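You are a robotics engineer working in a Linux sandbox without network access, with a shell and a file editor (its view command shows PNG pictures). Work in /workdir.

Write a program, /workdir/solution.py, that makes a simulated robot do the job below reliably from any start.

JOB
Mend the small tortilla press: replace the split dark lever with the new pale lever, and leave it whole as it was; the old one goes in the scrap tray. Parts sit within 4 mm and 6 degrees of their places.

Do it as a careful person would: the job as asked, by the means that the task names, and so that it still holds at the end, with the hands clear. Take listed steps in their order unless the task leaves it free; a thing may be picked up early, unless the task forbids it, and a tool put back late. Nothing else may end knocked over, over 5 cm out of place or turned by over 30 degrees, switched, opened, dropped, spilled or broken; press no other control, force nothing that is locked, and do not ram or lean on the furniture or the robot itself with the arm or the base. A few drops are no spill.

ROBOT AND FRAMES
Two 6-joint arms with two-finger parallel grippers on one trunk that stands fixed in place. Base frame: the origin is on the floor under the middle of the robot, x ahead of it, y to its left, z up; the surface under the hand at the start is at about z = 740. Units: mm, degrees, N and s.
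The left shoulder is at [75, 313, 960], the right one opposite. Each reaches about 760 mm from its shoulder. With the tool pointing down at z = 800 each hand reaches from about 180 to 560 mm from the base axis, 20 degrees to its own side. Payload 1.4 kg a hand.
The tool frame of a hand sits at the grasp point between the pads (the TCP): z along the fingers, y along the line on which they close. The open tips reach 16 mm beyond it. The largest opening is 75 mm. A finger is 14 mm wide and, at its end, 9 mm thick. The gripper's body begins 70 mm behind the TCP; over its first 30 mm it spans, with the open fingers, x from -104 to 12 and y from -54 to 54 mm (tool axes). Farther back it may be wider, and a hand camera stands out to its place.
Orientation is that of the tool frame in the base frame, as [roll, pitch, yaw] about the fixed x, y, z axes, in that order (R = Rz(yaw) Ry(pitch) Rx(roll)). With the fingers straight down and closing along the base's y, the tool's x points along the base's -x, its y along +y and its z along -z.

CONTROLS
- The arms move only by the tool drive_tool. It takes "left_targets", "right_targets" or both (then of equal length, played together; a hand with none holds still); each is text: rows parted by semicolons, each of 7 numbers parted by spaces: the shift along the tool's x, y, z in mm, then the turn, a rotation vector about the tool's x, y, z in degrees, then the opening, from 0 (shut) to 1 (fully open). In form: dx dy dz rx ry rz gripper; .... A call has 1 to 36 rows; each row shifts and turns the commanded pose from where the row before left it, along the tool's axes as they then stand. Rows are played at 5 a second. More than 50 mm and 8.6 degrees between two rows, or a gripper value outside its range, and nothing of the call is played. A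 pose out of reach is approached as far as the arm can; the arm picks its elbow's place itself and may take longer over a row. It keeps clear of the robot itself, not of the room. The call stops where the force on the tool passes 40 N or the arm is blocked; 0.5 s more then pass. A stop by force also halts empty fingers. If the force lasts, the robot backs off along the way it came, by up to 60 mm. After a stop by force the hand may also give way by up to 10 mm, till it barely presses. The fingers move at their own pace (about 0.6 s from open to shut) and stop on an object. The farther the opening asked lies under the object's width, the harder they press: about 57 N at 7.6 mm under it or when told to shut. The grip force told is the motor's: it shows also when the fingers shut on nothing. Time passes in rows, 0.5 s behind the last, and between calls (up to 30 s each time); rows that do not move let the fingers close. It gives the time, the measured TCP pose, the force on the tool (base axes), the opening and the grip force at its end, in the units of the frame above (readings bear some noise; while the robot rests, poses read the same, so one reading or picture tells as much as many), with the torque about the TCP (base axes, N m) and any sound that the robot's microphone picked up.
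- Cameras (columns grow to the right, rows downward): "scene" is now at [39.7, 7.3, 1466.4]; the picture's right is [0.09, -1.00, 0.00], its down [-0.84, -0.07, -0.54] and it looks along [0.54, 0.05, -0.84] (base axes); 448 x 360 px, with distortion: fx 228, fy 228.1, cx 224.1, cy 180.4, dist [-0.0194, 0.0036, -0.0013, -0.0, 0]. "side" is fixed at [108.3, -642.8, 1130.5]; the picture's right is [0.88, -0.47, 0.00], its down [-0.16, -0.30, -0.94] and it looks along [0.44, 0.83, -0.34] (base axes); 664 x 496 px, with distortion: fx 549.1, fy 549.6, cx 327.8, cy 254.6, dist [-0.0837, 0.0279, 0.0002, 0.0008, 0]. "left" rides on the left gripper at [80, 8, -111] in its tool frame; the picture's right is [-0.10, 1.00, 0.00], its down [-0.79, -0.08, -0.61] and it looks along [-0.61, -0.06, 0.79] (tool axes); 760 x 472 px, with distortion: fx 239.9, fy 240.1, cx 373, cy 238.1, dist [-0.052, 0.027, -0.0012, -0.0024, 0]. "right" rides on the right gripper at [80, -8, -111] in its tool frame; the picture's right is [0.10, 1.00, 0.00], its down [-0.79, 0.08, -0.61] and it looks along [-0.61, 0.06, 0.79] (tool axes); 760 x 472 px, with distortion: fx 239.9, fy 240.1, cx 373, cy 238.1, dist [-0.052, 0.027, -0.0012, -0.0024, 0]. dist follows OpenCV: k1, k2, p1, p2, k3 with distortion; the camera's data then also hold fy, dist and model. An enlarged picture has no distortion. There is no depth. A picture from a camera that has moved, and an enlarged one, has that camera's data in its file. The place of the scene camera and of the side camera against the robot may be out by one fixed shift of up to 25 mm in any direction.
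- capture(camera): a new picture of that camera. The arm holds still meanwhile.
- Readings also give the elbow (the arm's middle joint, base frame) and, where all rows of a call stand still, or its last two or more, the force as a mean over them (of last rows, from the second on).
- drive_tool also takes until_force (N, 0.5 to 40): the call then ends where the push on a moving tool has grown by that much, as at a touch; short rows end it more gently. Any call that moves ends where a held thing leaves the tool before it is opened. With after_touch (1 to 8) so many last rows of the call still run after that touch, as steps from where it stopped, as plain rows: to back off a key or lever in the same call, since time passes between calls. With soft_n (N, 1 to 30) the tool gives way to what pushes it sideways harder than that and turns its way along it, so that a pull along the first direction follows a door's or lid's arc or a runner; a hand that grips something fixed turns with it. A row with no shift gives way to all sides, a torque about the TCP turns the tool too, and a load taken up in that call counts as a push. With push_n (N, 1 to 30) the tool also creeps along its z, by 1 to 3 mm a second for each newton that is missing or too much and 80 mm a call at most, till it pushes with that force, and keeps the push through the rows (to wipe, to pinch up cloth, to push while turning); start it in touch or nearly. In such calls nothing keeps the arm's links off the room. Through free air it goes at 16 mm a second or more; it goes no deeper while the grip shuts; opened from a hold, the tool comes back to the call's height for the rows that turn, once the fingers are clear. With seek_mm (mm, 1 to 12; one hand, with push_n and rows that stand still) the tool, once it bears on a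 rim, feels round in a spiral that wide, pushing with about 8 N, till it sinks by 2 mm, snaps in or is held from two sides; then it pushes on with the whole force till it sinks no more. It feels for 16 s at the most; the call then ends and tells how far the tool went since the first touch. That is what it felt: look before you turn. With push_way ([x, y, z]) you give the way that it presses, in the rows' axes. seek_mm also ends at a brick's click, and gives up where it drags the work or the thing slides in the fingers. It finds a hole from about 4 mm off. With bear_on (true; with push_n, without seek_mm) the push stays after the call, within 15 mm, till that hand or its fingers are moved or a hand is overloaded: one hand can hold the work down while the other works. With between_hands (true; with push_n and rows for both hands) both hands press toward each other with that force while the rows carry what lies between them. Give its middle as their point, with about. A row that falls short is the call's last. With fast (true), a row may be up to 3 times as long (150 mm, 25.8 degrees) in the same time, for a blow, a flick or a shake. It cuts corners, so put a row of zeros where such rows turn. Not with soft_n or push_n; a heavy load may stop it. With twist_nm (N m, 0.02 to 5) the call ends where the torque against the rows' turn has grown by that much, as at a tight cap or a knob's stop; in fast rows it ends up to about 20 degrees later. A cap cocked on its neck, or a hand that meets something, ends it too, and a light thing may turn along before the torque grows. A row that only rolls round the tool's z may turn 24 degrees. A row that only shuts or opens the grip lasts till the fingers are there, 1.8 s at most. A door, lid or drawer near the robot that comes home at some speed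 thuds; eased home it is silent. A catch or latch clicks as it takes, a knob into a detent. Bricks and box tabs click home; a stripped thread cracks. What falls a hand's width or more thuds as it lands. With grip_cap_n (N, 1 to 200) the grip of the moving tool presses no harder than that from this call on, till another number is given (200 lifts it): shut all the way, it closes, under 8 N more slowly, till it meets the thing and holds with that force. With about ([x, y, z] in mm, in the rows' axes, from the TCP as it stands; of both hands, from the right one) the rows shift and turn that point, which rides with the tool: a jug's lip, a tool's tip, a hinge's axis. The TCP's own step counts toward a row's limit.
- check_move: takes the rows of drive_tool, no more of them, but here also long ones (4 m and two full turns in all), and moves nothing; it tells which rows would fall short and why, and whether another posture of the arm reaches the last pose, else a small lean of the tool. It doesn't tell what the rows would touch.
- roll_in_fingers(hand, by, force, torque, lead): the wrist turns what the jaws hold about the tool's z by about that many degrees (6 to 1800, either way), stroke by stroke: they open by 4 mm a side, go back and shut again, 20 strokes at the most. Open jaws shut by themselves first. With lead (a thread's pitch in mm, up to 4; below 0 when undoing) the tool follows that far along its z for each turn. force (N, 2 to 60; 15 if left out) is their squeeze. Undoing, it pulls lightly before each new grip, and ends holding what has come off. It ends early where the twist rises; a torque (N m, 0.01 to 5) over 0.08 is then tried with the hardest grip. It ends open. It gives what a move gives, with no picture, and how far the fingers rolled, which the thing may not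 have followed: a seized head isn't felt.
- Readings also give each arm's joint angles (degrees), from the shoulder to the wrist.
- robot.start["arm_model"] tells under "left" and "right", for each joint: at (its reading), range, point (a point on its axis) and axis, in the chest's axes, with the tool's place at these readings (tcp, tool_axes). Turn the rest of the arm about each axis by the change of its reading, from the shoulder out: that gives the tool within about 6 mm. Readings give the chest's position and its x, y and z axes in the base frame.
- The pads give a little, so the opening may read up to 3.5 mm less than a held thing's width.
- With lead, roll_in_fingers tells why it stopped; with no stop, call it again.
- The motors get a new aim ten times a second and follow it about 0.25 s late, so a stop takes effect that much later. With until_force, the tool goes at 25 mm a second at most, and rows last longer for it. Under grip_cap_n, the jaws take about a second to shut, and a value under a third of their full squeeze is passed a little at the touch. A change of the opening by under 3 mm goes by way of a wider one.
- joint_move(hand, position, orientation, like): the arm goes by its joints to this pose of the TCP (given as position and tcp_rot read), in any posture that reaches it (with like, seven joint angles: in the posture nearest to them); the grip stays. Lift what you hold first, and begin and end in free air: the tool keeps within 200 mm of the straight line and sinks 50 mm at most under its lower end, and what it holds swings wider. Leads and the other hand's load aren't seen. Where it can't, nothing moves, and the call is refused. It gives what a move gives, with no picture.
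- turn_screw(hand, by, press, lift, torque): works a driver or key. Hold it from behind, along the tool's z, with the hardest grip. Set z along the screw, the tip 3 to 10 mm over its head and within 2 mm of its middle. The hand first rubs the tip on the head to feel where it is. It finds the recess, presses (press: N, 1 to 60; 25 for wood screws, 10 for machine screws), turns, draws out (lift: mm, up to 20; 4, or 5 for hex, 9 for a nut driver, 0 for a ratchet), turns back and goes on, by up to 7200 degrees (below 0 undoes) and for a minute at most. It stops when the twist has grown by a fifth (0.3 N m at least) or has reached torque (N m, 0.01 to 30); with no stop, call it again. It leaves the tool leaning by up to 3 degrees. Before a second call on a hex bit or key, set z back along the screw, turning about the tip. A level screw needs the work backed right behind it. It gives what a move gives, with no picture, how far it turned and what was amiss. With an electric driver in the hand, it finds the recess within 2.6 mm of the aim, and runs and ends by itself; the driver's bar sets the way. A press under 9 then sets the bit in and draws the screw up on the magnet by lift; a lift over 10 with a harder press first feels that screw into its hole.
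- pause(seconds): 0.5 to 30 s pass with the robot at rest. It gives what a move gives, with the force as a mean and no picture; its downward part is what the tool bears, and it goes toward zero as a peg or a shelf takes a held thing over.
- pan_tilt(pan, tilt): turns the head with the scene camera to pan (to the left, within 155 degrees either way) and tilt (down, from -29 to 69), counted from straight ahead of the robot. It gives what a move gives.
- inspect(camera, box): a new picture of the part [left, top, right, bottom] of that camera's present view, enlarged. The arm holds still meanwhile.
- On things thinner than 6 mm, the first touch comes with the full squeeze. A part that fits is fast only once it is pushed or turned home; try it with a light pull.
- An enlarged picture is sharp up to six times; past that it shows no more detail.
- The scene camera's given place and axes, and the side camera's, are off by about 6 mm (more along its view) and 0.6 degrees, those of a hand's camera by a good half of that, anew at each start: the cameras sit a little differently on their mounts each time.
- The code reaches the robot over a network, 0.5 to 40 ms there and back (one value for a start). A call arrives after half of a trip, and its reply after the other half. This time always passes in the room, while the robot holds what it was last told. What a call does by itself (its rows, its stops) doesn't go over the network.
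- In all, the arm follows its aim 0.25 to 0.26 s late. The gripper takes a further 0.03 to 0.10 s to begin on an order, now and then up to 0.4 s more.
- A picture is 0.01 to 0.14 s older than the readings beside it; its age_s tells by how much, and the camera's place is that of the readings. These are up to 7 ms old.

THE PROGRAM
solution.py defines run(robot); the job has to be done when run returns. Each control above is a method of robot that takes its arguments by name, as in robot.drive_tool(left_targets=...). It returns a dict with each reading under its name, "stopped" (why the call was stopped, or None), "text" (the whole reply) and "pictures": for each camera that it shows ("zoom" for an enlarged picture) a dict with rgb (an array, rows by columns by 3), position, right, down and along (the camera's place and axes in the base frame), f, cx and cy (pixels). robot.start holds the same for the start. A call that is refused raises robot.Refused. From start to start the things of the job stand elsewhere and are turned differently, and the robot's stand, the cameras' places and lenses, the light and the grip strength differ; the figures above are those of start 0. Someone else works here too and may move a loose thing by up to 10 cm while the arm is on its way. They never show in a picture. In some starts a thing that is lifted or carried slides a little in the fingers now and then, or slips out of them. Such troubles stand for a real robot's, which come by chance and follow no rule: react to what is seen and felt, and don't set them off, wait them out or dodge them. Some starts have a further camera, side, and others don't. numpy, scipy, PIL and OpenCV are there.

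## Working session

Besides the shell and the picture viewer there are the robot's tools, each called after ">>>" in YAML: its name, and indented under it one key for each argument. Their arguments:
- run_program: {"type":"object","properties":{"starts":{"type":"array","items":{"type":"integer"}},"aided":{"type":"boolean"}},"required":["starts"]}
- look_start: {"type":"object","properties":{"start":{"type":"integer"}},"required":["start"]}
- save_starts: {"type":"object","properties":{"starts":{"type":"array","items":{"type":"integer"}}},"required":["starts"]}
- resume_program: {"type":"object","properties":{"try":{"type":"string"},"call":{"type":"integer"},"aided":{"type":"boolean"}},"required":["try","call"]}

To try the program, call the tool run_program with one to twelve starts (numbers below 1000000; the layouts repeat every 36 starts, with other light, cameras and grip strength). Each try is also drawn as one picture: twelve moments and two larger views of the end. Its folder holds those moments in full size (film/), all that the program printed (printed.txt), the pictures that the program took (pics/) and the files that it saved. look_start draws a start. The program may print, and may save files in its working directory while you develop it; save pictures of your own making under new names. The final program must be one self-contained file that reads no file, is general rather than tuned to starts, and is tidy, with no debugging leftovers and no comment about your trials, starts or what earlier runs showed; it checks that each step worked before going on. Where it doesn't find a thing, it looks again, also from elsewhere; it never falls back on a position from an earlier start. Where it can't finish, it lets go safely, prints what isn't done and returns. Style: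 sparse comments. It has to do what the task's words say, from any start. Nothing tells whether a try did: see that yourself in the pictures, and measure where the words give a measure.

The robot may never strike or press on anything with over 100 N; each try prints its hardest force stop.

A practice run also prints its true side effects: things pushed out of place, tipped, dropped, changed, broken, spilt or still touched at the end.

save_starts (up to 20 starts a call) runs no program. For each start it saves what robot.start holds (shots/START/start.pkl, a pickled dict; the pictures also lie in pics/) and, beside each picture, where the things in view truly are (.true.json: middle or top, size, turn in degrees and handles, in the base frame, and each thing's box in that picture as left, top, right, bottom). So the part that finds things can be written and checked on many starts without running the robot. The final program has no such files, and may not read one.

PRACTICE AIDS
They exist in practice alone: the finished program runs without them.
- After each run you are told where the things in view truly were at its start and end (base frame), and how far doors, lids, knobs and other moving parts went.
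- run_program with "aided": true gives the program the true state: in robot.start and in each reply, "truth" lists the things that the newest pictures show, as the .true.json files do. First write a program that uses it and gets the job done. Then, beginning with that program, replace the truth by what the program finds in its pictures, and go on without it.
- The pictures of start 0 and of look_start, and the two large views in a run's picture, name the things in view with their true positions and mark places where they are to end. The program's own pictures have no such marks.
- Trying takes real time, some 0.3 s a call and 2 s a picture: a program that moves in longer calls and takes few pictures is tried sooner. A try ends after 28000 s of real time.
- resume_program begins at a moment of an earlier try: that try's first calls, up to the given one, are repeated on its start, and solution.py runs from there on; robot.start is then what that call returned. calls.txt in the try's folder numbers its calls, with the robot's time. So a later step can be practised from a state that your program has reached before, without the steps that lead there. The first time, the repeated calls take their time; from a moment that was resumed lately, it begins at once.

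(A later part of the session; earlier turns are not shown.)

>>> run_program:
  starts: [16,20,25,27,28,29,31,32,33,34,35]
  aided: true

```text
start 16: the program ran to its end; ended at 378 s after 211 calls; force stops 0; side effects: none; picture: runs/027_start16/film.png
truly, at the start (base frame, mm): small tortilla press middle [416.0, 170.0, 798.0], turned -93.0 degrees; new pale lever middle [521.0, -22.0, 754.0], turned -179.0 degrees; red-knobbed pivot pin middle [414.0, 290.0, 838.0], turned -93.0 degrees; split dark lever middle [415.0, 154.0, 838.0], turned -93.0 degrees; mend tray top [462.0, -150.0, 744.0], turned -90.0 degrees; small tortilla press lid middle [414.0, 178.0, 797.0], turned to -0.0 degrees (shut 0.0, open 105.0); scrap tray middle [462.0, -150.0, 757.0], turned -90.0 degrees
truly, at the end (base frame, mm): small tortilla press middle [416.0, 170.0, 798.0], turned -93.0 degrees; new pale lever middle [415.0, 155.0, 838.0], turned -93.0 degrees; red-knobbed pivot pin middle [414.0, 290.0, 838.0], turned -93.0 degrees; split dark lever middle [465.0, -148.0, 758.0], turned 180.0 degrees; mend tray top [462.0, -150.0, 744.0], turned -90.0 degrees; small tortilla press lid middle [414.0, 178.0, 797.0], turned to -0.0 degrees (shut 0.0, open 105.0); scrap tray middle [462.0, -150.0, 757.0], turned -90.0 degrees
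truly, parts that move: small tortilla press lid turns from 0 (shut) to 105 (open) degrees: -0 at the start, -0 to -0 on the way, -0 at the end

start 20: the program ran to its end; ended at 407 s after 233 calls; force stops 0; side effects: none; picture: runs/027_start20/film.png
truly, at the start (base frame, mm): small tortilla press middle [371.0, 204.0, 798.0], turned -147.0 degrees; new pale lever middle [397.0, -59.0, 754.0], turned -9.0 degrees; red-knobbed pivot pin middle [467.0, 276.0, 838.0], turned -147.0 degrees; split dark lever middle [358.0, 195.0, 838.0], turned -147.0 degrees; mend tray top [362.0, -200.0, 744.0], turned -90.0 degrees; scrap tray middle [362.0, -200.0, 757.0], turned -90.0 degrees; small tortilla press lid middle [376.0, 210.0, 797.0], turned to -0.0 degrees (shut 0.0, open 105.0)
truly, at the end (base frame, mm): small tortilla press middle [371.0, 204.0, 798.0], turned -147.0 degrees; new pale lever middle [357.0, 196.0, 838.0], turned -148.0 degrees; red-knobbed pivot pin middle [467.0, 276.0, 838.0], turned -147.0 degrees; split dark lever middle [356.0, -195.0, 758.0], turned -180.0 degrees; mend tray top [362.0, -200.0, 744.0], turned -90.0 degrees; small tortilla press lid middle [376.0, 210.0, 797.0], turned to -0.0 degrees (shut 0.0, open 105.0); scrap tray middle [362.0, -200.0, 757.0], turned -90.0 degrees
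truly, parts that move: small tortilla press lid turns from 0 (shut) to 105 (open) degrees: -0 at the start, -0 to -0 on the way, -0 at the end

start 25: the program ran to its end; ended at 473 s after 255 calls; force stops 0; side effects: none; picture: runs/027_start25/film.png
truly, at the start (base frame, mm): small tortilla press middle [519.0, 202.0, 798.0], turned -60.0 degrees; new pale lever middle [469.0, -42.0, 754.0], turned -7.0 degrees; red-knobbed pivot pin middle [451.0, 301.0, 838.0], turned -60.0 degrees; split dark lever middle [527.0, 188.0, 838.0], turned -60.0 degrees; mend tray top [512.0, -150.0, 744.0], turned -90.0 degrees; small tortilla press lid middle [513.0, 207.0, 797.0], turned to -0.0 degrees (shut 0.0, open 105.0); scrap tray middle [512.0, -150.0, 757.0], turned -90.0 degrees
truly, at the end (base frame, mm): small tortilla press middle [519.0, 202.0, 798.0], turned -60.0 degrees; new pale lever middle [527.0, 188.0, 838.0], turned -60.0 degrees; red-knobbed pivot pin middle [451.0, 301.0, 838.0], turned -60.0 degrees; split dark lever middle [523.0, -150.0, 758.0], turned 0.0 degrees; mend tray top [512.0, -150.0, 744.0], turned -90.0 degrees; small tortilla press lid middle [513.0, 207.0, 797.0], turned to -0.0 degrees (shut 0.0, open 105.0)
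truly, parts that move: small tortilla press lid turns from 0 (shut) to 105 (open) degrees: -0 at the start, -0 to -0 on the way, -0 at the end
t121 hunt the scrap tray isn't to be seen
t196 hunt the scrap tray isn't to be seen
t446 see_pin the pin isn't to be seen in its hole

start 27: the program ran to its end; ended at 420 s after 245 calls; force stops 0; side effects: none; picture: runs/027_start27/film.png
truly, at the start (base frame, mm): small tortilla press middle [519.0, 181.0, 798.0], turned -83.0 degrees; new pale lever middle [434.0, -73.0, 754.0], turned -1.0 degrees; red-knobbed pivot pin middle [497.0, 299.0, 838.0], turned -83.0 degrees; split dark lever middle [521.0, 165.0, 838.0], turned -83.0 degrees; mend tray top [462.0, -200.0, 744.0], turned -90.0 degrees; small tortilla press lid middle [516.0, 189.0, 797.0], turned to -0.0 degrees (shut 0.0, open 105.0); scrap tray middle [462.0, -200.0, 757.0], turned -90.0 degrees
truly, at the end (base frame, mm): small tortilla press middle [493.0, 178.0, 798.0], turned -83.0 degrees; new pale lever middle [495.0, 162.0, 838.0], turned -83.0 degrees; red-knobbed pivot pin middle [471.0, 296.0, 838.0], turned -83.0 degrees; split dark lever middle [462.0, -199.0, 758.0], turned 180.0 degrees; mend tray top [462.0, -200.0, 744.0], turned -90.0 degrees; scrap tray middle [462.0, -200.0, 757.0], turned -90.0 degrees; small tortilla press lid middle [491.0, 185.0, 797.0], turned to -0.0 degrees (shut 0.0, open 105.0)
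truly, parts that move: small tortilla press lid turns from 0 (shut) to 105 (open) degrees: -0 at the start, -0 to 1 on the way, -0 at the end

start 28: the program ran to its end; ended at 429 s after 242 calls; force stops 0; side effects: none; picture: runs/027_start28/film.png
truly, at the start (base frame, mm): small tortilla press middle [479.0, 64.0, 798.0], turned -73.0 degrees; new pale lever middle [546.0, -175.0, 754.0], turned -2.0 degrees; red-knobbed pivot pin middle [436.0, 176.0, 838.0], turned -73.0 degrees; split dark lever middle [483.0, 49.0, 838.0], turned -73.0 degrees; mend tray top [512.0, -300.0, 744.0], turned -90.0 degrees; small tortilla press lid middle [475.0, 71.0, 797.0], turned to -0.0 degrees (shut 0.0, open 105.0); scrap tray middle [512.0, -300.0, 757.0], turned -90.0 degrees
truly, at the end (base frame, mm): small tortilla press middle [479.0, 64.0, 798.0], turned -73.0 degrees; new pale lever middle [483.0, 49.0, 838.0], turned -73.0 degrees; red-knobbed pivot pin middle [436.0, 177.0, 838.0], turned -73.0 degrees; split dark lever middle [515.0, -300.0, 758.0], turned 180.0 degrees; mend tray top [512.0, -300.0, 744.0], turned -90.0 degrees; scrap tray middle [512.0, -300.0, 757.0], turned -90.0 degrees
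truly, parts that move: small tortilla press lid turns from 0 (shut) to 105 (open) degrees: -0 at the start, -0 to -0 on the way, -0 at the end
t215 see_load the pale lever has left the fingers
t216 recover the left arm fell short: stopped in row 1 (left hand): the held thing left the tool; the commanded pose is now the measured one

start 29: the program ran to its end; ended at 324 s after 200 calls; force stops 0; side effects: none; picture: runs/027_start29/film.png
truly, at the start (base frame, mm): small tortilla press middle [477.0, 212.0, 798.0], turned -57.0 degrees; new pale lever middle [435.0, -8.0, 754.0], turned 9.0 degrees; red-knobbed pivot pin middle [405.0, 308.0, 838.0], turned -57.0 degrees; split dark lever middle [486.0, 199.0, 838.0], turned -57.0 degrees; mend tray top [462.0, -150.0, 744.0], turned -90.0 degrees; small tortilla press lid middle [471.0, 217.0, 797.0], turned to -0.0 degrees (shut 0.0, open 105.0); scrap tray middle [462.0, -150.0, 757.0], turned -90.0 degrees
truly, at the end (base frame, mm): small tortilla press middle [477.0, 212.0, 798.0], turned -57.0 degrees; new pale lever middle [486.0, 199.0, 838.0], turned -57.0 degrees; red-knobbed pivot pin middle [405.0, 308.0, 838.0], turned -57.0 degrees; split dark lever middle [469.0, -149.0, 758.0], turned 0.0 degrees; mend tray top [462.0, -150.0, 744.0], turned -90.0 degrees; small tortilla press lid middle [471.0, 217.0, 797.0], turned to -0.0 degrees (shut 0.0, open 105.0); scrap tray middle [462.0, -150.0, 757.0], turned -90.0 degrees
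truly, parts that move: small tortilla press lid turns from 0 (shut) to 105 (open) degrees: -0 at the start, -0 to -0 on the way, -0 at the end

start 31: the program ran to its end; ended at 600 s after 306 calls; force stops 0; side effects: none; picture: runs/027_start31/film.png
truly, at the start (base frame, mm): small tortilla press middle [507.0, 127.0, 798.0], turned -74.0 degrees; new pale lever middle [440.0, -79.0, 754.0], turned 5.0 degrees; red-knobbed pivot pin middle [466.0, 240.0, 838.0], turned -74.0 degrees; split dark lever middle [512.0, 112.0, 838.0], turned -74.0 degrees; mend tray top [462.0, -250.0, 744.0], turned -90.0 degrees; scrap tray middle [462.0, -250.0, 757.0], turned -90.0 degrees; small tortilla press lid middle [503.0, 134.0, 797.0], turned to -0.0 degrees (shut 0.0, open 105.0)
truly, at the end (base frame, mm): small tortilla press middle [507.0, 127.0, 798.0], turned -74.0 degrees; new pale lever middle [512.0, 111.0, 838.0], turned -74.0 degrees; red-knobbed pivot pin middle [466.0, 240.0, 838.0], turned -74.0 degrees; split dark lever middle [460.0, -253.0, 758.0], turned -180.0 degrees; mend tray top [462.0, -250.0, 744.0], turned -90.0 degrees; scrap tray middle [462.0, -250.0, 757.0], turned -90.0 degrees
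truly, parts that move: small tortilla press lid turns from 0 (shut) to 105 (open) degrees: -0 at the start, -0 to -0 on the way, -0 at the end
t300 bring something is in the lever's way

start 32: the program ran to its end; ended at 357 s after 208 calls; force stops 0; side effects: none; picture: runs/027_start32/film.png
truly, at the start (base frame, mm): small tortilla press middle [504.0, 104.0, 798.0], turned -97.0 degrees; new pale lever middle [440.0, -124.0, 754.0], turned 6.0 degrees; red-knobbed pivot pin middle [511.0, 224.0, 838.0], turned -97.0 degrees; split dark lever middle [502.0, 88.0, 838.0], turned -97.0 degrees; mend tray top [462.0, -250.0, 744.0], turned -90.0 degrees; scrap tray middle [462.0, -250.0, 757.0], turned -90.0 degrees; small tortilla press lid middle [503.0, 112.0, 797.0], turned to -0.0 degrees (shut 0.0, open 105.0)
truly, at the end (base frame, mm): small tortilla press middle [480.0, 107.0, 798.0], turned -98.0 degrees; new pale lever middle [478.0, 91.0, 838.0], turned -98.0 degrees; red-knobbed pivot pin middle [488.0, 227.0, 838.0], turned -98.0 degrees; split dark lever middle [461.0, -254.0, 758.0], turned -180.0 degrees; mend tray top [462.0, -250.0, 744.0], turned -90.0 degrees; scrap tray middle [462.0, -250.0, 757.0], turned -90.0 degrees
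truly, parts that move: small tortilla press lid turns from 0 (shut) to 105 (open) degrees: -0 at the start, -0 to 1.3 on the way, -0 at the end

start 33: the program ran to its end; ended at 293 s after 123 calls; force stops 1, the hardest at 45 N; side effects: mend tray was pushed out of place; mend lever old is still touched; picture: runs/027_start33/film.png
truly, at the start (base frame, mm): small tortilla press middle [405.0, 92.0, 798.0], turned -62.0 degrees; new pale lever middle [464.0, -123.0, 754.0], turned -2.0 degrees; red-knobbed pivot pin middle [341.0, 194.0, 838.0], turned -62.0 degrees; split dark lever middle [412.0, 78.0, 838.0], turned -62.0 degrees; mend tray top [412.0, -250.0, 744.0], turned -90.0 degrees; small tortilla press lid middle [400.0, 98.0, 797.0], turned to -0.0 degrees (shut 0.0, open 105.0); scrap tray middle [412.0, -250.0, 757.0], turned -90.0 degrees
truly, at the end (base frame, mm): small tortilla press middle [365.0, -170.0, 798.0], turned -115.0 degrees; new pale lever middle [387.0, -352.0, 754.0], turned -25.0 degrees; red-knobbed pivot pin middle [358.0, -34.0, 834.0], turned -114.0 degrees; split dark lever middle [250.0, -41.0, 813.0], turned -85.0 degrees; small tortilla press lid middle [367.0, -162.0, 797.0], turned to -0.0 degrees (shut 0.0, open 105.0)
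truly, parts that move: small tortilla press lid turns from 0 (shut) to 105 (open) degrees: -0 at the start, -0 to -0 on the way, -0 at the end
t116 grasp the dark lever isn't between the cheeks
t183 grasp the hand doesn't get to the dark lever
t208 check_pivot the dark lever isn't between the cheeks
t277 hunt the scrap tray isn't to be seen
t292 lay the right arm fell short: stopped in row 12 (right hand): the force on the tool passed its limit at 45 N (the readings are from after the stop); the commanded pose is now the measured one
FAILED Trouble('the right arm fell short: stopped in row 12 (right hand): the force on the tool passed its limit at 45 N (the readings are from after the stop); the commanded pose is now the measured one') ['follow:604', 'lead:586', 'send:1537', 'send:581']

start 34: the program ran to its end; ended at 420 s after 247 calls; force stops 0; side effects: none; picture: runs/027_start34/film.png
truly, at the start (base frame, mm): small tortilla press middle [430.0, 34.0, 798.0], turned -87.0 degrees; new pale lever middle [392.0, -198.0, 754.0], turned 0.0 degrees; red-knobbed pivot pin middle [415.0, 153.0, 838.0], turned -87.0 degrees; split dark lever middle [431.0, 18.0, 838.0], turned -87.0 degrees; mend tray top [412.0, -300.0, 744.0], turned -90.0 degrees; small tortilla press lid middle [428.0, 42.0, 797.0], turned to -0.0 degrees (shut 0.0, open 105.0); scrap tray middle [412.0, -300.0, 757.0], turned -90.0 degrees
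truly, at the end (base frame, mm): small tortilla press middle [430.0, 34.0, 798.0], turned -87.0 degrees; new pale lever middle [431.0, 19.0, 838.0], turned -87.0 degrees; red-knobbed pivot pin middle [416.0, 153.0, 838.0], turned -87.0 degrees; split dark lever middle [418.0, -296.0, 758.0], turned -180.0 degrees; mend tray top [412.0, -300.0, 744.0], turned -90.0 degrees; scrap tray middle [412.0, -300.0, 757.0], turned -90.0 degrees
truly, parts that move: small tortilla press lid turns from 0 (shut) to 105 (open) degrees: -0 at the start, -0 to -0 on the way, -0 at the end

start 35: the program ran to its end; ended at 546 s after 307 calls; force stops 0; side effects: none; picture: runs/027_start35/film.png
truly, at the start (base frame, mm): small tortilla press middle [357.0, 62.0, 798.0], turned -83.0 degrees; new pale lever middle [351.0, -132.0, 754.0], turned -5.0 degrees; red-knobbed pivot pin middle [334.0, 180.0, 838.0], turned -83.0 degrees; split dark lever middle [359.0, 47.0, 838.0], turned -83.0 degrees; mend tray top [362.0, -250.0, 744.0], turned -90.0 degrees; small tortilla press lid middle [354.0, 70.0, 797.0], turned to -0.0 degrees (shut 0.0, open 105.0); scrap tray middle [362.0, -250.0, 757.0], turned -90.0 degrees; leaflet middle [695.0, 48.0, 873.0], turned -85.0 degrees
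truly, at the end (base frame, mm): small tortilla press middle [357.0, 62.0, 798.0], turned -83.0 degrees; new pale lever middle [358.0, 46.0, 838.0], turned -84.0 degrees; red-knobbed pivot pin middle [334.0, 180.0, 838.0], turned -83.0 degrees; split dark lever middle [362.0, -250.0, 758.0], turned -180.0 degrees; mend tray top [362.0, -250.0, 744.0], turned -90.0 degrees; scrap tray middle [362.0, -250.0, 757.0], turned -90.0 degrees
truly, parts that move: small tortilla press lid turns from 0 (shut) to 105 (open) degrees: -0 at the start, -0 to -0 on the way, -0 at the end
t357 hunt the press isn't to be seen
t409 grasp_knob the press isn't where it was
```

```bash
cd /workdir/dev; ls; cat mk.sh; wc -l geo.py kin.py shapes.py vision.py arm.py room.py plan.py job.py dbg.py; cat job.py
```

```text
arm.py
arm0.py
ba.py
build.py
dbg.py
e1.py
e2.py
e3.py
e4.py
e5.py
e6.py
e7.py
e8.py
e9.py
ed.py
fing.py
fing2.py
geo.py
job.py
kin.py
kin0.py
kin1.py
lg.py
mk.sh
model0.py
mont.py
plan.py
room.py
rv.py
shapes.py
sides.py
sm.py
t1.py
t10.py
t11.py
t12.py
t13.py
t14.py
t15.py
t16.py
t17.py
t18.py
t19.py
t2.py
t20.py
t21.py
t22.py
t23.py
t24.py
t25.py
t26.py
t27.py
t28.py
t29.py
t3.py
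t30.py
t4.py
t5.py
t6.py
t7.py
t8.py
t9.py
truth.py
vis0.py
vision.py
vw.py
cd /workdir/dev; python3 build.py geo.py kin.py shapes.py vision.py arm.py room.py plan.py job.py $@ && cd .. && python3 -c "import solution"
   55 geo.py
   43 kin.py
  123 shapes.py
  270 vision.py
  200 arm.py
  138 room.py
  175 plan.py
  468 job.py
  100 dbg.py
 1572 total
from plan import *


# ---------------------------------------------------------------- the job

KNOB_GRIPS = np.array([grip((0, -58 - 1.5 * i, 7 + 1.6 * i), 90, 45 - 5 * i) for i in range(4)])
KNOB = np.array([0.0, -45.5, 0.0])
LID_GRIP = grip((112, -112, -36), 90, 40)
CHEEK_HOLE = np.array([0.0, -24.0, 0.0])
DRAWN = 56.4
CLEAR = 54.3
LOOSE = 58.8
HOME = 2.5
LEVER_ENDS = np.array([[-16, 0, 14], [287, 0, 0]])
TRAY_CORNERS = np.array([[x, y, 35] for x in (-180, 180) for y in (-40, 40)])


def resting_pin(out):
    """The pin's pose on the press when it is left that far out and sags in its hole."""
    sag = np.interp(out, [0, 25, 45, 54, 60], [0, 1.5, 4, 6.2, 8])
    return about(X, sag, CHEEK_HOLE) @ frame(-Y * out - CHEEK_HOLE)


class Job:
    def __init__(self, robot):
        self.left, self.right = self.arms = Arm(robot, "left"), Arm(robot, "right")
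        self.room = Room(robot)
        self.calibrated, self.pulled, self.checked = set(), False, False

    # ---- getting about

    def travel(self, arm, goal):
        arm.swing(route(self.room, arm, goal))

    def rise(self, arm, up):
        arm.glide(vantage(self.room, arm, arm.pose, 0, up), step=7)

    def let_go(self, arm):
        if arm.opening < arm.width:
            arm.fingers(min(arm.width + 10, OPEN))
        arm.fingers(gape(self.room, arm.pose))
        self.rise(arm, 40)

    def park(self, arm):
        side = 1 if arm is self.left else -1
        rest = grip((250, side * 480, 980), side * 43, 20)
        if arm.miss(rest) > 50:
            self.travel(arm, rest)

    def take_turn(self, arm):
        self.park(self.right if arm is self.left else self.left)

    # ---- seeing

    def survey(self):
        for arm in self.arms:
            self.park(arm)
        self.room.survey()

    def calibrate(self, arm):
        """Matches the arm's readings to the room by a look at the press."""
        room = self.room
        self.take_turn(arm)
        middle = apply(room.at["press"], [110, 0, 0])
        for swerve, back in ((0, 70), (-30, 90), (30, 50)):
            spot = grip(middle, heading(middle - BASE[arm.hand]) + swerve, 12)
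            reachable = [b for b in range(back, 300, 15) if arm.leeway(frame(Z * 80 + b * inward(arm, spot)) @ spot) > 15]
            self.travel(arm, frame(Z * 80 + reachable[0] * inward(arm, spot)) @ spot)
            arm.relax()
            arm.learn_mount()
            view = arm.look()
            fits = []
            for tilt in grid(0, 0, 0, (4, 4), (4, 4), 0)[[4, 1, 3, 5, 7]]:
                T = nudge(room.at["press"], PRESS.middle, tilt)
                for offsets, count in ((grid((60, 4), (60, 4), 0, 0, 0, (9, 3)), 5), (grid((8, 2), (8, 2), 0, 0, 0, 0), 2)):
                    T, share = locate(view, "press", T, offsets, [20, 20, 20, 5, 5, 5], {"old": T, "pin": T}, count)
                fits.append((T, share))
                if share > 0.72:
                    break
            T, share = max(fits, key=lambda fit: fit[1])
            if share > 0.62:
                arm.learn_pose(room.at["press"] @ inv(T) @ arm.pose)
                self.calibrated.add(arm)
                arm.origin = (arm.pose - arm.read)[:3, 3]
                room.at["robot"] = frame(np.mean([known.origin for known in self.calibrated], 0))
                return
        raise Trouble(f"the {arm.hand} hand doesn't see the press")

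    def in_sight(self, arm):
        return {**self.room.things(), **({arm.load: arm.pose @ arm.hold} if arm.load else {})}

    def see_load(self, arm, view):
        if not 22 < arm.width < 32:
            raise Trouble(f"the {WORDS[arm.load]} has left the fingers")
        held, tool = arm.pose @ arm.hold, inv(arm.hold)
        T, share = locate(view, arm.load, held, grid((30, 2), 0, (4, 4), 0, (12, 3), 0), [15, 1, 3, 1, 8, 1],
                          self.room.things(), centre=tool[:3, 3])
        slid = (inv(T) @ arm.pose - tool)[0, 3]
        end_below_camera = tool[0, 0] < 0 and tool[0, 3] < 85
        if share > 0.5:
            arm.hold = inv(arm.pose) @ T @ frame(X * slid * (not end_below_camera and abs(slid) < 11))

    def see(self, arm, name, view=None):
        """Finds a thing again from the hand, also if it has been moved. Tells how far off it was."""
        room = self.room
        view = view or arm.look()
        if arm.load:
            self.see_load(arm, view)
        before = start = room.at[name]
        for again in (False, True):
            if again:
                start = room.hunt(view, name, before)
                room.move(name, start)
            tilt = 2 if name == "press" else 6 if start[2, 3] > HEIGHT[name] + 12 else 1
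            doubt = [12, 12, 8, tilt, tilt, 3]
            T, share = locate(view, name, start, grid((24, 2), (15, 3), (7, 7), 0, 0, (3, 1.5)), doubt, self.in_sight(arm))
            if share > 0.56 and colour_match(view, name, T[None])[0] > 0.2:
                break
        else:
            raise Trouble(f"the {WORDS[name]} isn't where it was")
        if name == "press":
            flat = about(Z, heading(T[:, 0]), (*T[:2, 3], HEIGHT[name]))
            arm.learn_pose(flat @ inv(T) @ arm.pose)
            view.pose, T = arm.pose @ arm.mount, flat
        room.move(name, T)
        marks = [ORIGIN, X * 100]
        return np.linalg.norm(apply(T, marks) - apply(before, marks), axis=1).max()

    def see_pin(self, view):
        room = self.room
        T, share = locate(view, "pin", room.at["pin"], grid(0, (63, 1.5), 0, 0, 0, 0), [0.7, 8, 0.3, 1, 0, 3],
                          room.things(), centre=apply(inv(room.on_press("pin")), CHEEK_HOLE))
        if share < 0.5 or view.odds_at("pin", apply(T, [KNOB]))[0] < 0.5:
            raise Trouble("the pin isn't to be seen in its hole")
        room.at["pin"] = T
        room.at["pin"] = room.at["press"] @ resting_pin(self.pin_out())

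    def see_slot(self, arm, view):
        """Measures the press and the lever in its slot."""
        room = self.room
        moved = self.see(arm, "press", view)
        for name in filter(room.in_slot, ("old", "new")):
            T, share = locate(view, name, room.at[name], grid((14, 1), 0, 0, 0, 0, 0), [5, 1.5, 1, 0.5, 1, 1.5],
                              room.things(), 2)
            if share < 0.5:
                del room.at[name]
                raise Trouble(f"the {WORDS[name]} isn't between the cheeks")
            room.at[name] = T
        return moved

    # ---- the press

    def too_far(self):
        return self.room.at["press"][0, 3] > 500 and destination(self.room, self.arms, "new")[1].min() > 4.5

    def pull_closer(self):
        """Slides the press a little toward the robot by the grip of its lid."""
        arm, room = self.left, self.room
        self.take_turn(arm)
        arm.opening = AJAR
        self.travel(arm, frame(Z * 40) @ room.at["press"] @ LID_GRIP)
        arm.relax()
        if self.see(arm, "press") > 15:
            return
        arm.glide(room.at["press"] @ LID_GRIP, step=6)
        arm.settle(room.at["press"] @ LID_GRIP, 1.5)
        arm.fingers(0, grip_cap_n=200)
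        if not 22 < arm.width < 30:
            raise Trouble("the fingers missed the lid's grip")
        self.pulled, held = True, inv(arm.pose) @ room.at["press"]
        goal = frame(-33 * room.at["press"][:3, 1]) @ arm.pose
        arm.glide(goal, step=3)
        arm.settle(goal, 4, 3)
        room.move("press", arm.pose @ held)
        self.let_go(arm)
        self.see(arm, "press")

    # ---- the pin

    def pin_out(self):
        return apply(inv(self.room.on_press("pin")), CHEEK_HOLE)[1] - CHEEK_HOLE[1]

    def check_pivot(self):
        """Measures from above how far the pin is out and where the lever lies between the cheeks."""
        arm, room = self.left, self.room
        self.take_turn(arm)
        arm.opening = AJAR
        for _ in range(3):
            above = pivot_viewpoint(room, arm, self.pin_out())
            if arm.miss(above) > 12:
                self.travel(arm, above)
                arm.relax()
            view = arm.look()
            if self.see_slot(arm, view) < 20:
                break
        self.see_pin(view)
        self.checked = True

    def at_knob(self):
        return self.room.at["press"] @ frame(apply(self.room.on_press("pin"), KNOB) - KNOB)

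    def grasp_knob(self):
        arm, room = self.left, self.room
        tools = np.array([self.at_knob(), *room.at["press"] @ frame([ORIGIN, -Y * DRAWN])])[:, None] @ KNOB_GRIPS
        room_left = np.minimum(arm.leeway(tools), clearance(room, arm, tools, arm.balls(), ("press", "pin", "old", "new")))
        hold = KNOB_GRIPS[np.minimum(room_left.min(0), 14).argmax()]
        self.travel(arm, frame(Z * 30) @ self.at_knob() @ hold)
        arm.relax()
        if self.see(arm, "press") > 15:
            raise Trouble("the press was moved")
        arm.glide(self.at_knob() @ hold, step=6)
        for _ in range(3):
            for _ in range(3):
                arm.settle(self.at_knob() @ hold)
                self.see(arm, "press")
                if arm.miss(self.at_knob() @ hold) < 1.7:
                    break
            arm.fingers(0, grip_cap_n=22)
            if 20 < arm.width < 26:
                return hold
            hold = frame((0, -1.5, 1.5) if arm.width > 26 else (0, 2, -1.5)) @ hold
            arm.fingers(AJAR)
        raise Trouble("the fingers missed the pin's knob")

    def slide_pin(self, stops):
        """Takes the knob and moves it along the hole, stop by stop. Where the tip catches, it is aimed a little aside."""
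        arm, room = self.left, self.room
        self.checked = False
        hold = self.grasp_knob()
        level = frame(KNOB, (inv(room.on_press("pin")) @ hold)[:3, :3])
        knob = apply(inv(arm.pose) @ room.at["pin"], KNOB) * [1, 0, 1]
        aims = [ORIGIN, 2.5 * X, -2.5 * X, 2 * Z, -2 * Z]

        def move(out, within, tries):
            goal = room.at["press"] @ nudge(frame(), CHEEK_HOLE, np.r_[0, 0, -0.3, aims[0]]) @ frame(-Y * out) @ level @ frame(-knob)
            arm.glide(goal, step=2.5)
            arm.settle(goal, within, tries)
            room.at["pin"] = room.at["press"] @ frame(Y * (apply(inv(room.at["press"]) @ arm.pose, knob) - KNOB)[1])
            if self.dragged(arm):
                raise Trouble("the pin takes the press along")
            return arm.miss(goal) < 5

        for out in stops:
            while not (move(out, 0.7, 12) if out == DRAWN else move(out, 1.5, 3)):
                del aims[0]
                if not aims or out > self.pin_out():
                    raise Trouble("the pin sticks")
                move(min(self.pin_out() + 3, DRAWN), 1.5, 3)
        room.at["pin"] = room.at["press"] @ resting_pin(self.pin_out())
        self.let_go(arm)

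    def dragged(self, arm):
        press = self.room.at["press"]
        T, share = locate(arm.look(), "press", press, grid((6, 2), (20, 2), 0, 0, 0, (4, 2)), [4, 8, 3, 1, 1, 3],
                          self.room.things())
        return share > 0.56 and norm(T[:3, 3] - press[:3, 3]) > 5

    def draw_pin(self):
        self.slide_pin([out for out in (14, 34) if out > self.pin_out() + 5] + [DRAWN])

    def drive_pin(self):
        """Pushes the pin into the far cheek and then, with a fresh grip on the knob, home."""
        out = self.pin_out()
        self.slide_pin([out] + [stop for stop in ((42, 30, 20, 12) if out > 24 else (10, -2)) if stop < out - 4])

    # ---- the levers

    def lever_seated(self):
        return self.room.in_slot("new") and abs(self.room.on_press("new")[0, 3]) < 1.3

    def see_lever(self, arm, name):
        return self.see_slot(arm, arm.look()) if self.room.in_slot(name) else self.see(arm, name)

    def grasp(self, arm, name, hold):
        room = self.room
        self.take_turn(arm)
        arm.opening = gape(room, room.at[name] @ hold)
        self.travel(arm, viewpoint(room, arm, room.at[name] @ hold, apply(room.at[name], LEVER_ENDS)))
        arm.relax()
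        if self.see_lever(arm, name) > 30:
            return False
        arm.opening = gape(room, room.at[name] @ hold)
        self.travel(arm, frame(Z * 32) @ room.at[name] @ hold)
        arm.relax()
        if self.see_lever(arm, name) > 15:
            return False
        arm.glide(room.at[name] @ hold, step=7)
        arm.settle(room.at[name] @ hold, 0.9 if room.in_slot(name) else 1.5)
        if arm.miss(room.at[name] @ hold) > 7:
            raise Trouble(f"the hand doesn't get to the {WORDS[name]}")
        arm.fingers(0, grip_cap_n=200)
        if not 21 < arm.width < 30:
            raise Trouble(f"the fingers missed the {WORDS[name]}")
        seen = inv(room.at.pop(name)) @ arm.pose
        arm.load = name
        arm.hold = inv(grip(seen[:3, 3] * [1, 0, 1], 180 * (hold[0, 0] > 0), np.degrees(np.arccos(-seen[2, 2]))))
        return True

    def release(self, arm):
        room, name = self.room, arm.load
        room.at[name], arm.load = arm.pose @ arm.hold, None
        if room.in_slot(name):
            room.at[name] = room.at["press"] @ frame(room.on_press(name)[:3, 3] * [1, 0.5, 0])
            self.checked = False
        self.let_go(arm)

    def lay(self, arm, place):
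        self.travel(arm, frame(Z * 40) @ place @ inv(arm.hold))
        self.see_load(arm, arm.look())
        goal = frame(Z * 1.5) @ place @ inv(arm.hold)
        arm.glide(frame(Z * 30) @ goal, goal, step=7)
        arm.settle(goal, 2.5, 3)
        name = arm.load
        self.release(arm)
        self.room.at[name] = place

    def drag(self, arm, place):
        goal = frame(Z * 2) @ place @ inv(arm.hold)
        arm.glide(frame(Z * 3) @ arm.pose, goal, step=4)
        self.release(arm)

    def scrap(self, arm, place):
        room = self.room
        within = inv(room.at["tray"]) @ place
        for _ in range(3):
            self.travel(arm, viewpoint(room, arm, room.at["tray"] @ within @ inv(arm.hold), apply(room.at["tray"], TRAY_CORNERS)))
            if self.see(arm, "tray") < 25:
                break
        self.lay(arm, room.at["tray"] @ within)

    def bring(self, arm, place, within):
        """Brings the held lever to a pose on the press, by sight."""
        room = self.room
        for _ in range(4):
            arm.settle(room.at["press"] @ place @ inv(arm.hold), 0.8 * min(within), 8)
            moved = self.see(arm, "press")
            off = np.abs(inv(room.at["press"]) @ arm.pose @ arm.hold - place)[:3, 3]
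            if moved > 7 or off.max() > 14:
                raise Trouble("something is in the lever's way")
            if (off < within).all():
                break

    def seat(self, arm):
        """Slides the lever in between the cheeks: askew, one corner first, then across and straight."""
        room = self.room

        def tool(place):
            return room.at["press"] @ place @ inv(arm.hold)

        side = max(open_sides(room), key=lambda s: arm.leeway(tool(slot_mouth(s))))
        for _ in range(3):
            self.travel(arm, vantage(room, arm, tool(slot_mouth(side)), 25, 50))
            arm.relax()
            if self.see(arm, "press") < 15:
                break
        arm.glide(tool(frame((6, 0, 25)) @ slot_mouth(side)), tool(slot_mouth(side)), step=5)
        for deeper in (-1, -5, 2.5):
            self.bring(arm, slot_mouth(side), [2, 2, 3])
            corner_in = tool(at_slot(17 + deeper, -4 * side, 3, 16 * side))
            arm.glide(corner_in, step=3)
            arm.settle(corner_in, 1.2, 4)
            arm.glide(*(tool(at_slot(x + deeper, y * side, 3, yaw * side))
                        for x, y, yaw in ((17, 3.5, 16), (12, 3, 9), (4, 1.5, 5))), step=1.5)
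            self.see(arm, "press")
            x, y, _ = apply(inv(room.at["press"]) @ arm.pose @ arm.hold, -16 * X)
            if x < 12.5 + min(deeper, 0) and abs(y) < 2.6:
                break
            arm.glide(tool(slot_mouth(side)), step=4)
        else:
            raise Trouble("the lever doesn't go between the cheeks")
        arm.glide(tool(at_slot(-5, 0, 2)), tool(frame(Z)), step=3)
        self.bring(arm, frame(Z), [0.8, 1.8, 2.5])
        self.release(arm)

    def align(self):
        """Slides the lever along the slot till its hole is in line with the pin."""
        room = self.room
        shift = frame(-room.at["press"][:3, 0] * room.on_press("new")[0, 3])
        costs = np.array([grip_costs(room, arm, "new", room.at["new"][None])[0] for arm in self.arms])
        a, g = np.unravel_index(costs.argmin(), costs.shape)
        arm = self.arms[a]
        if self.grasp(arm, "new", GRIPS[g]):
            arm.relax()
            goal = shift @ arm.pose
            arm.glide(goal, step=2)
            arm.settle(goal, 0.6)
            self.release(arm)

    def move_lever(self, name):
        arm, hold, place, kind = plan_move(self.room, self.arms, name)
        if not self.grasp(arm, name, hold):
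            return
        if kind == "drag":
            return self.drag(arm, place)
        arm.glide(frame(Z * 40) @ arm.pose, step=5)
        self.see_load(arm, arm.look())
        if kind == "relay":
            self.lay(arm, place)
        elif name == "old":
            self.scrap(arm, place)
        else:
            self.seat(arm)

    # ---- the whole

    def left_to_do(self):
        if not self.checked:
            return ["the lever and the pin aren't seen to be in their places"]
        return [words for words, done in (("the dark lever isn't in the scrap tray", self.room.in_tray("old")),
                                          ("the pale lever isn't in its place", self.lever_seated()),
                                          ("the pin isn't home", self.pin_out() <= HOME)) if not done]

    def step(self):
        room = self.room
        if not self.pulled and self.too_far():
            self.pull_closer()
        elif not self.checked:
            self.check_pivot()
        elif self.lever_seated() and room.in_tray("old"):
            self.drive_pin()
        elif not CLEAR < self.pin_out() < LOOSE and not self.lever_seated():
            self.draw_pin()
        elif room.in_slot("new") and not self.lever_seated():
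            self.align()
        else:
            self.move_lever("new" if room.in_tray("old") else "old")

    def recover(self):
        """Empties the hands without dropping anything."""
        room = self.room
        for arm in self.arms:
            arm.relax()
            if arm.load and not 22 < arm.width < 32:
                arm.load = None
            if arm.load:
                self.rise(arm, 50)
                places, cramped = free_places(room, arm.load)
                tools = places @ inv(arm.hold)
                gap = clearance(room, arm, tools, gripper_balls(SNUG), ("table",))
                cost = (cramped + np.maximum(16 - gap, 0) + np.maximum(15 - arm.leeway(tools), 0)
                        + np.abs(np.nan_to_num(arm.joints_for(tools)) - arm.q).max(1) / 30)
                self.lay(arm, places[cost.argmin()])
            elif arm.pose[2, 3] < HEIGHT["press"] + 60:
                self.let_go(arm)

    def work(self):
        """Steps on till a fresh look shows the job done. After a setback it looks at everything anew."""
        setbacks, unsure = 0, True
        for _ in range(60):
            try:
                if unsure:
                    self.recover()
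                    self.survey()
                    for arm in (self.right, self.left):
                        if arm not in self.calibrated:
                            self.calibrate(arm)
                    if not self.left_to_do():
                        return
                self.step()
                unsure = not self.left_to_do()
            except Trouble as trouble:
                setbacks, unsure, self.checked = setbacks + 1, True, False
                if setbacks > 4:
                    raise


def run(robot):
    Job(robot).work()
```

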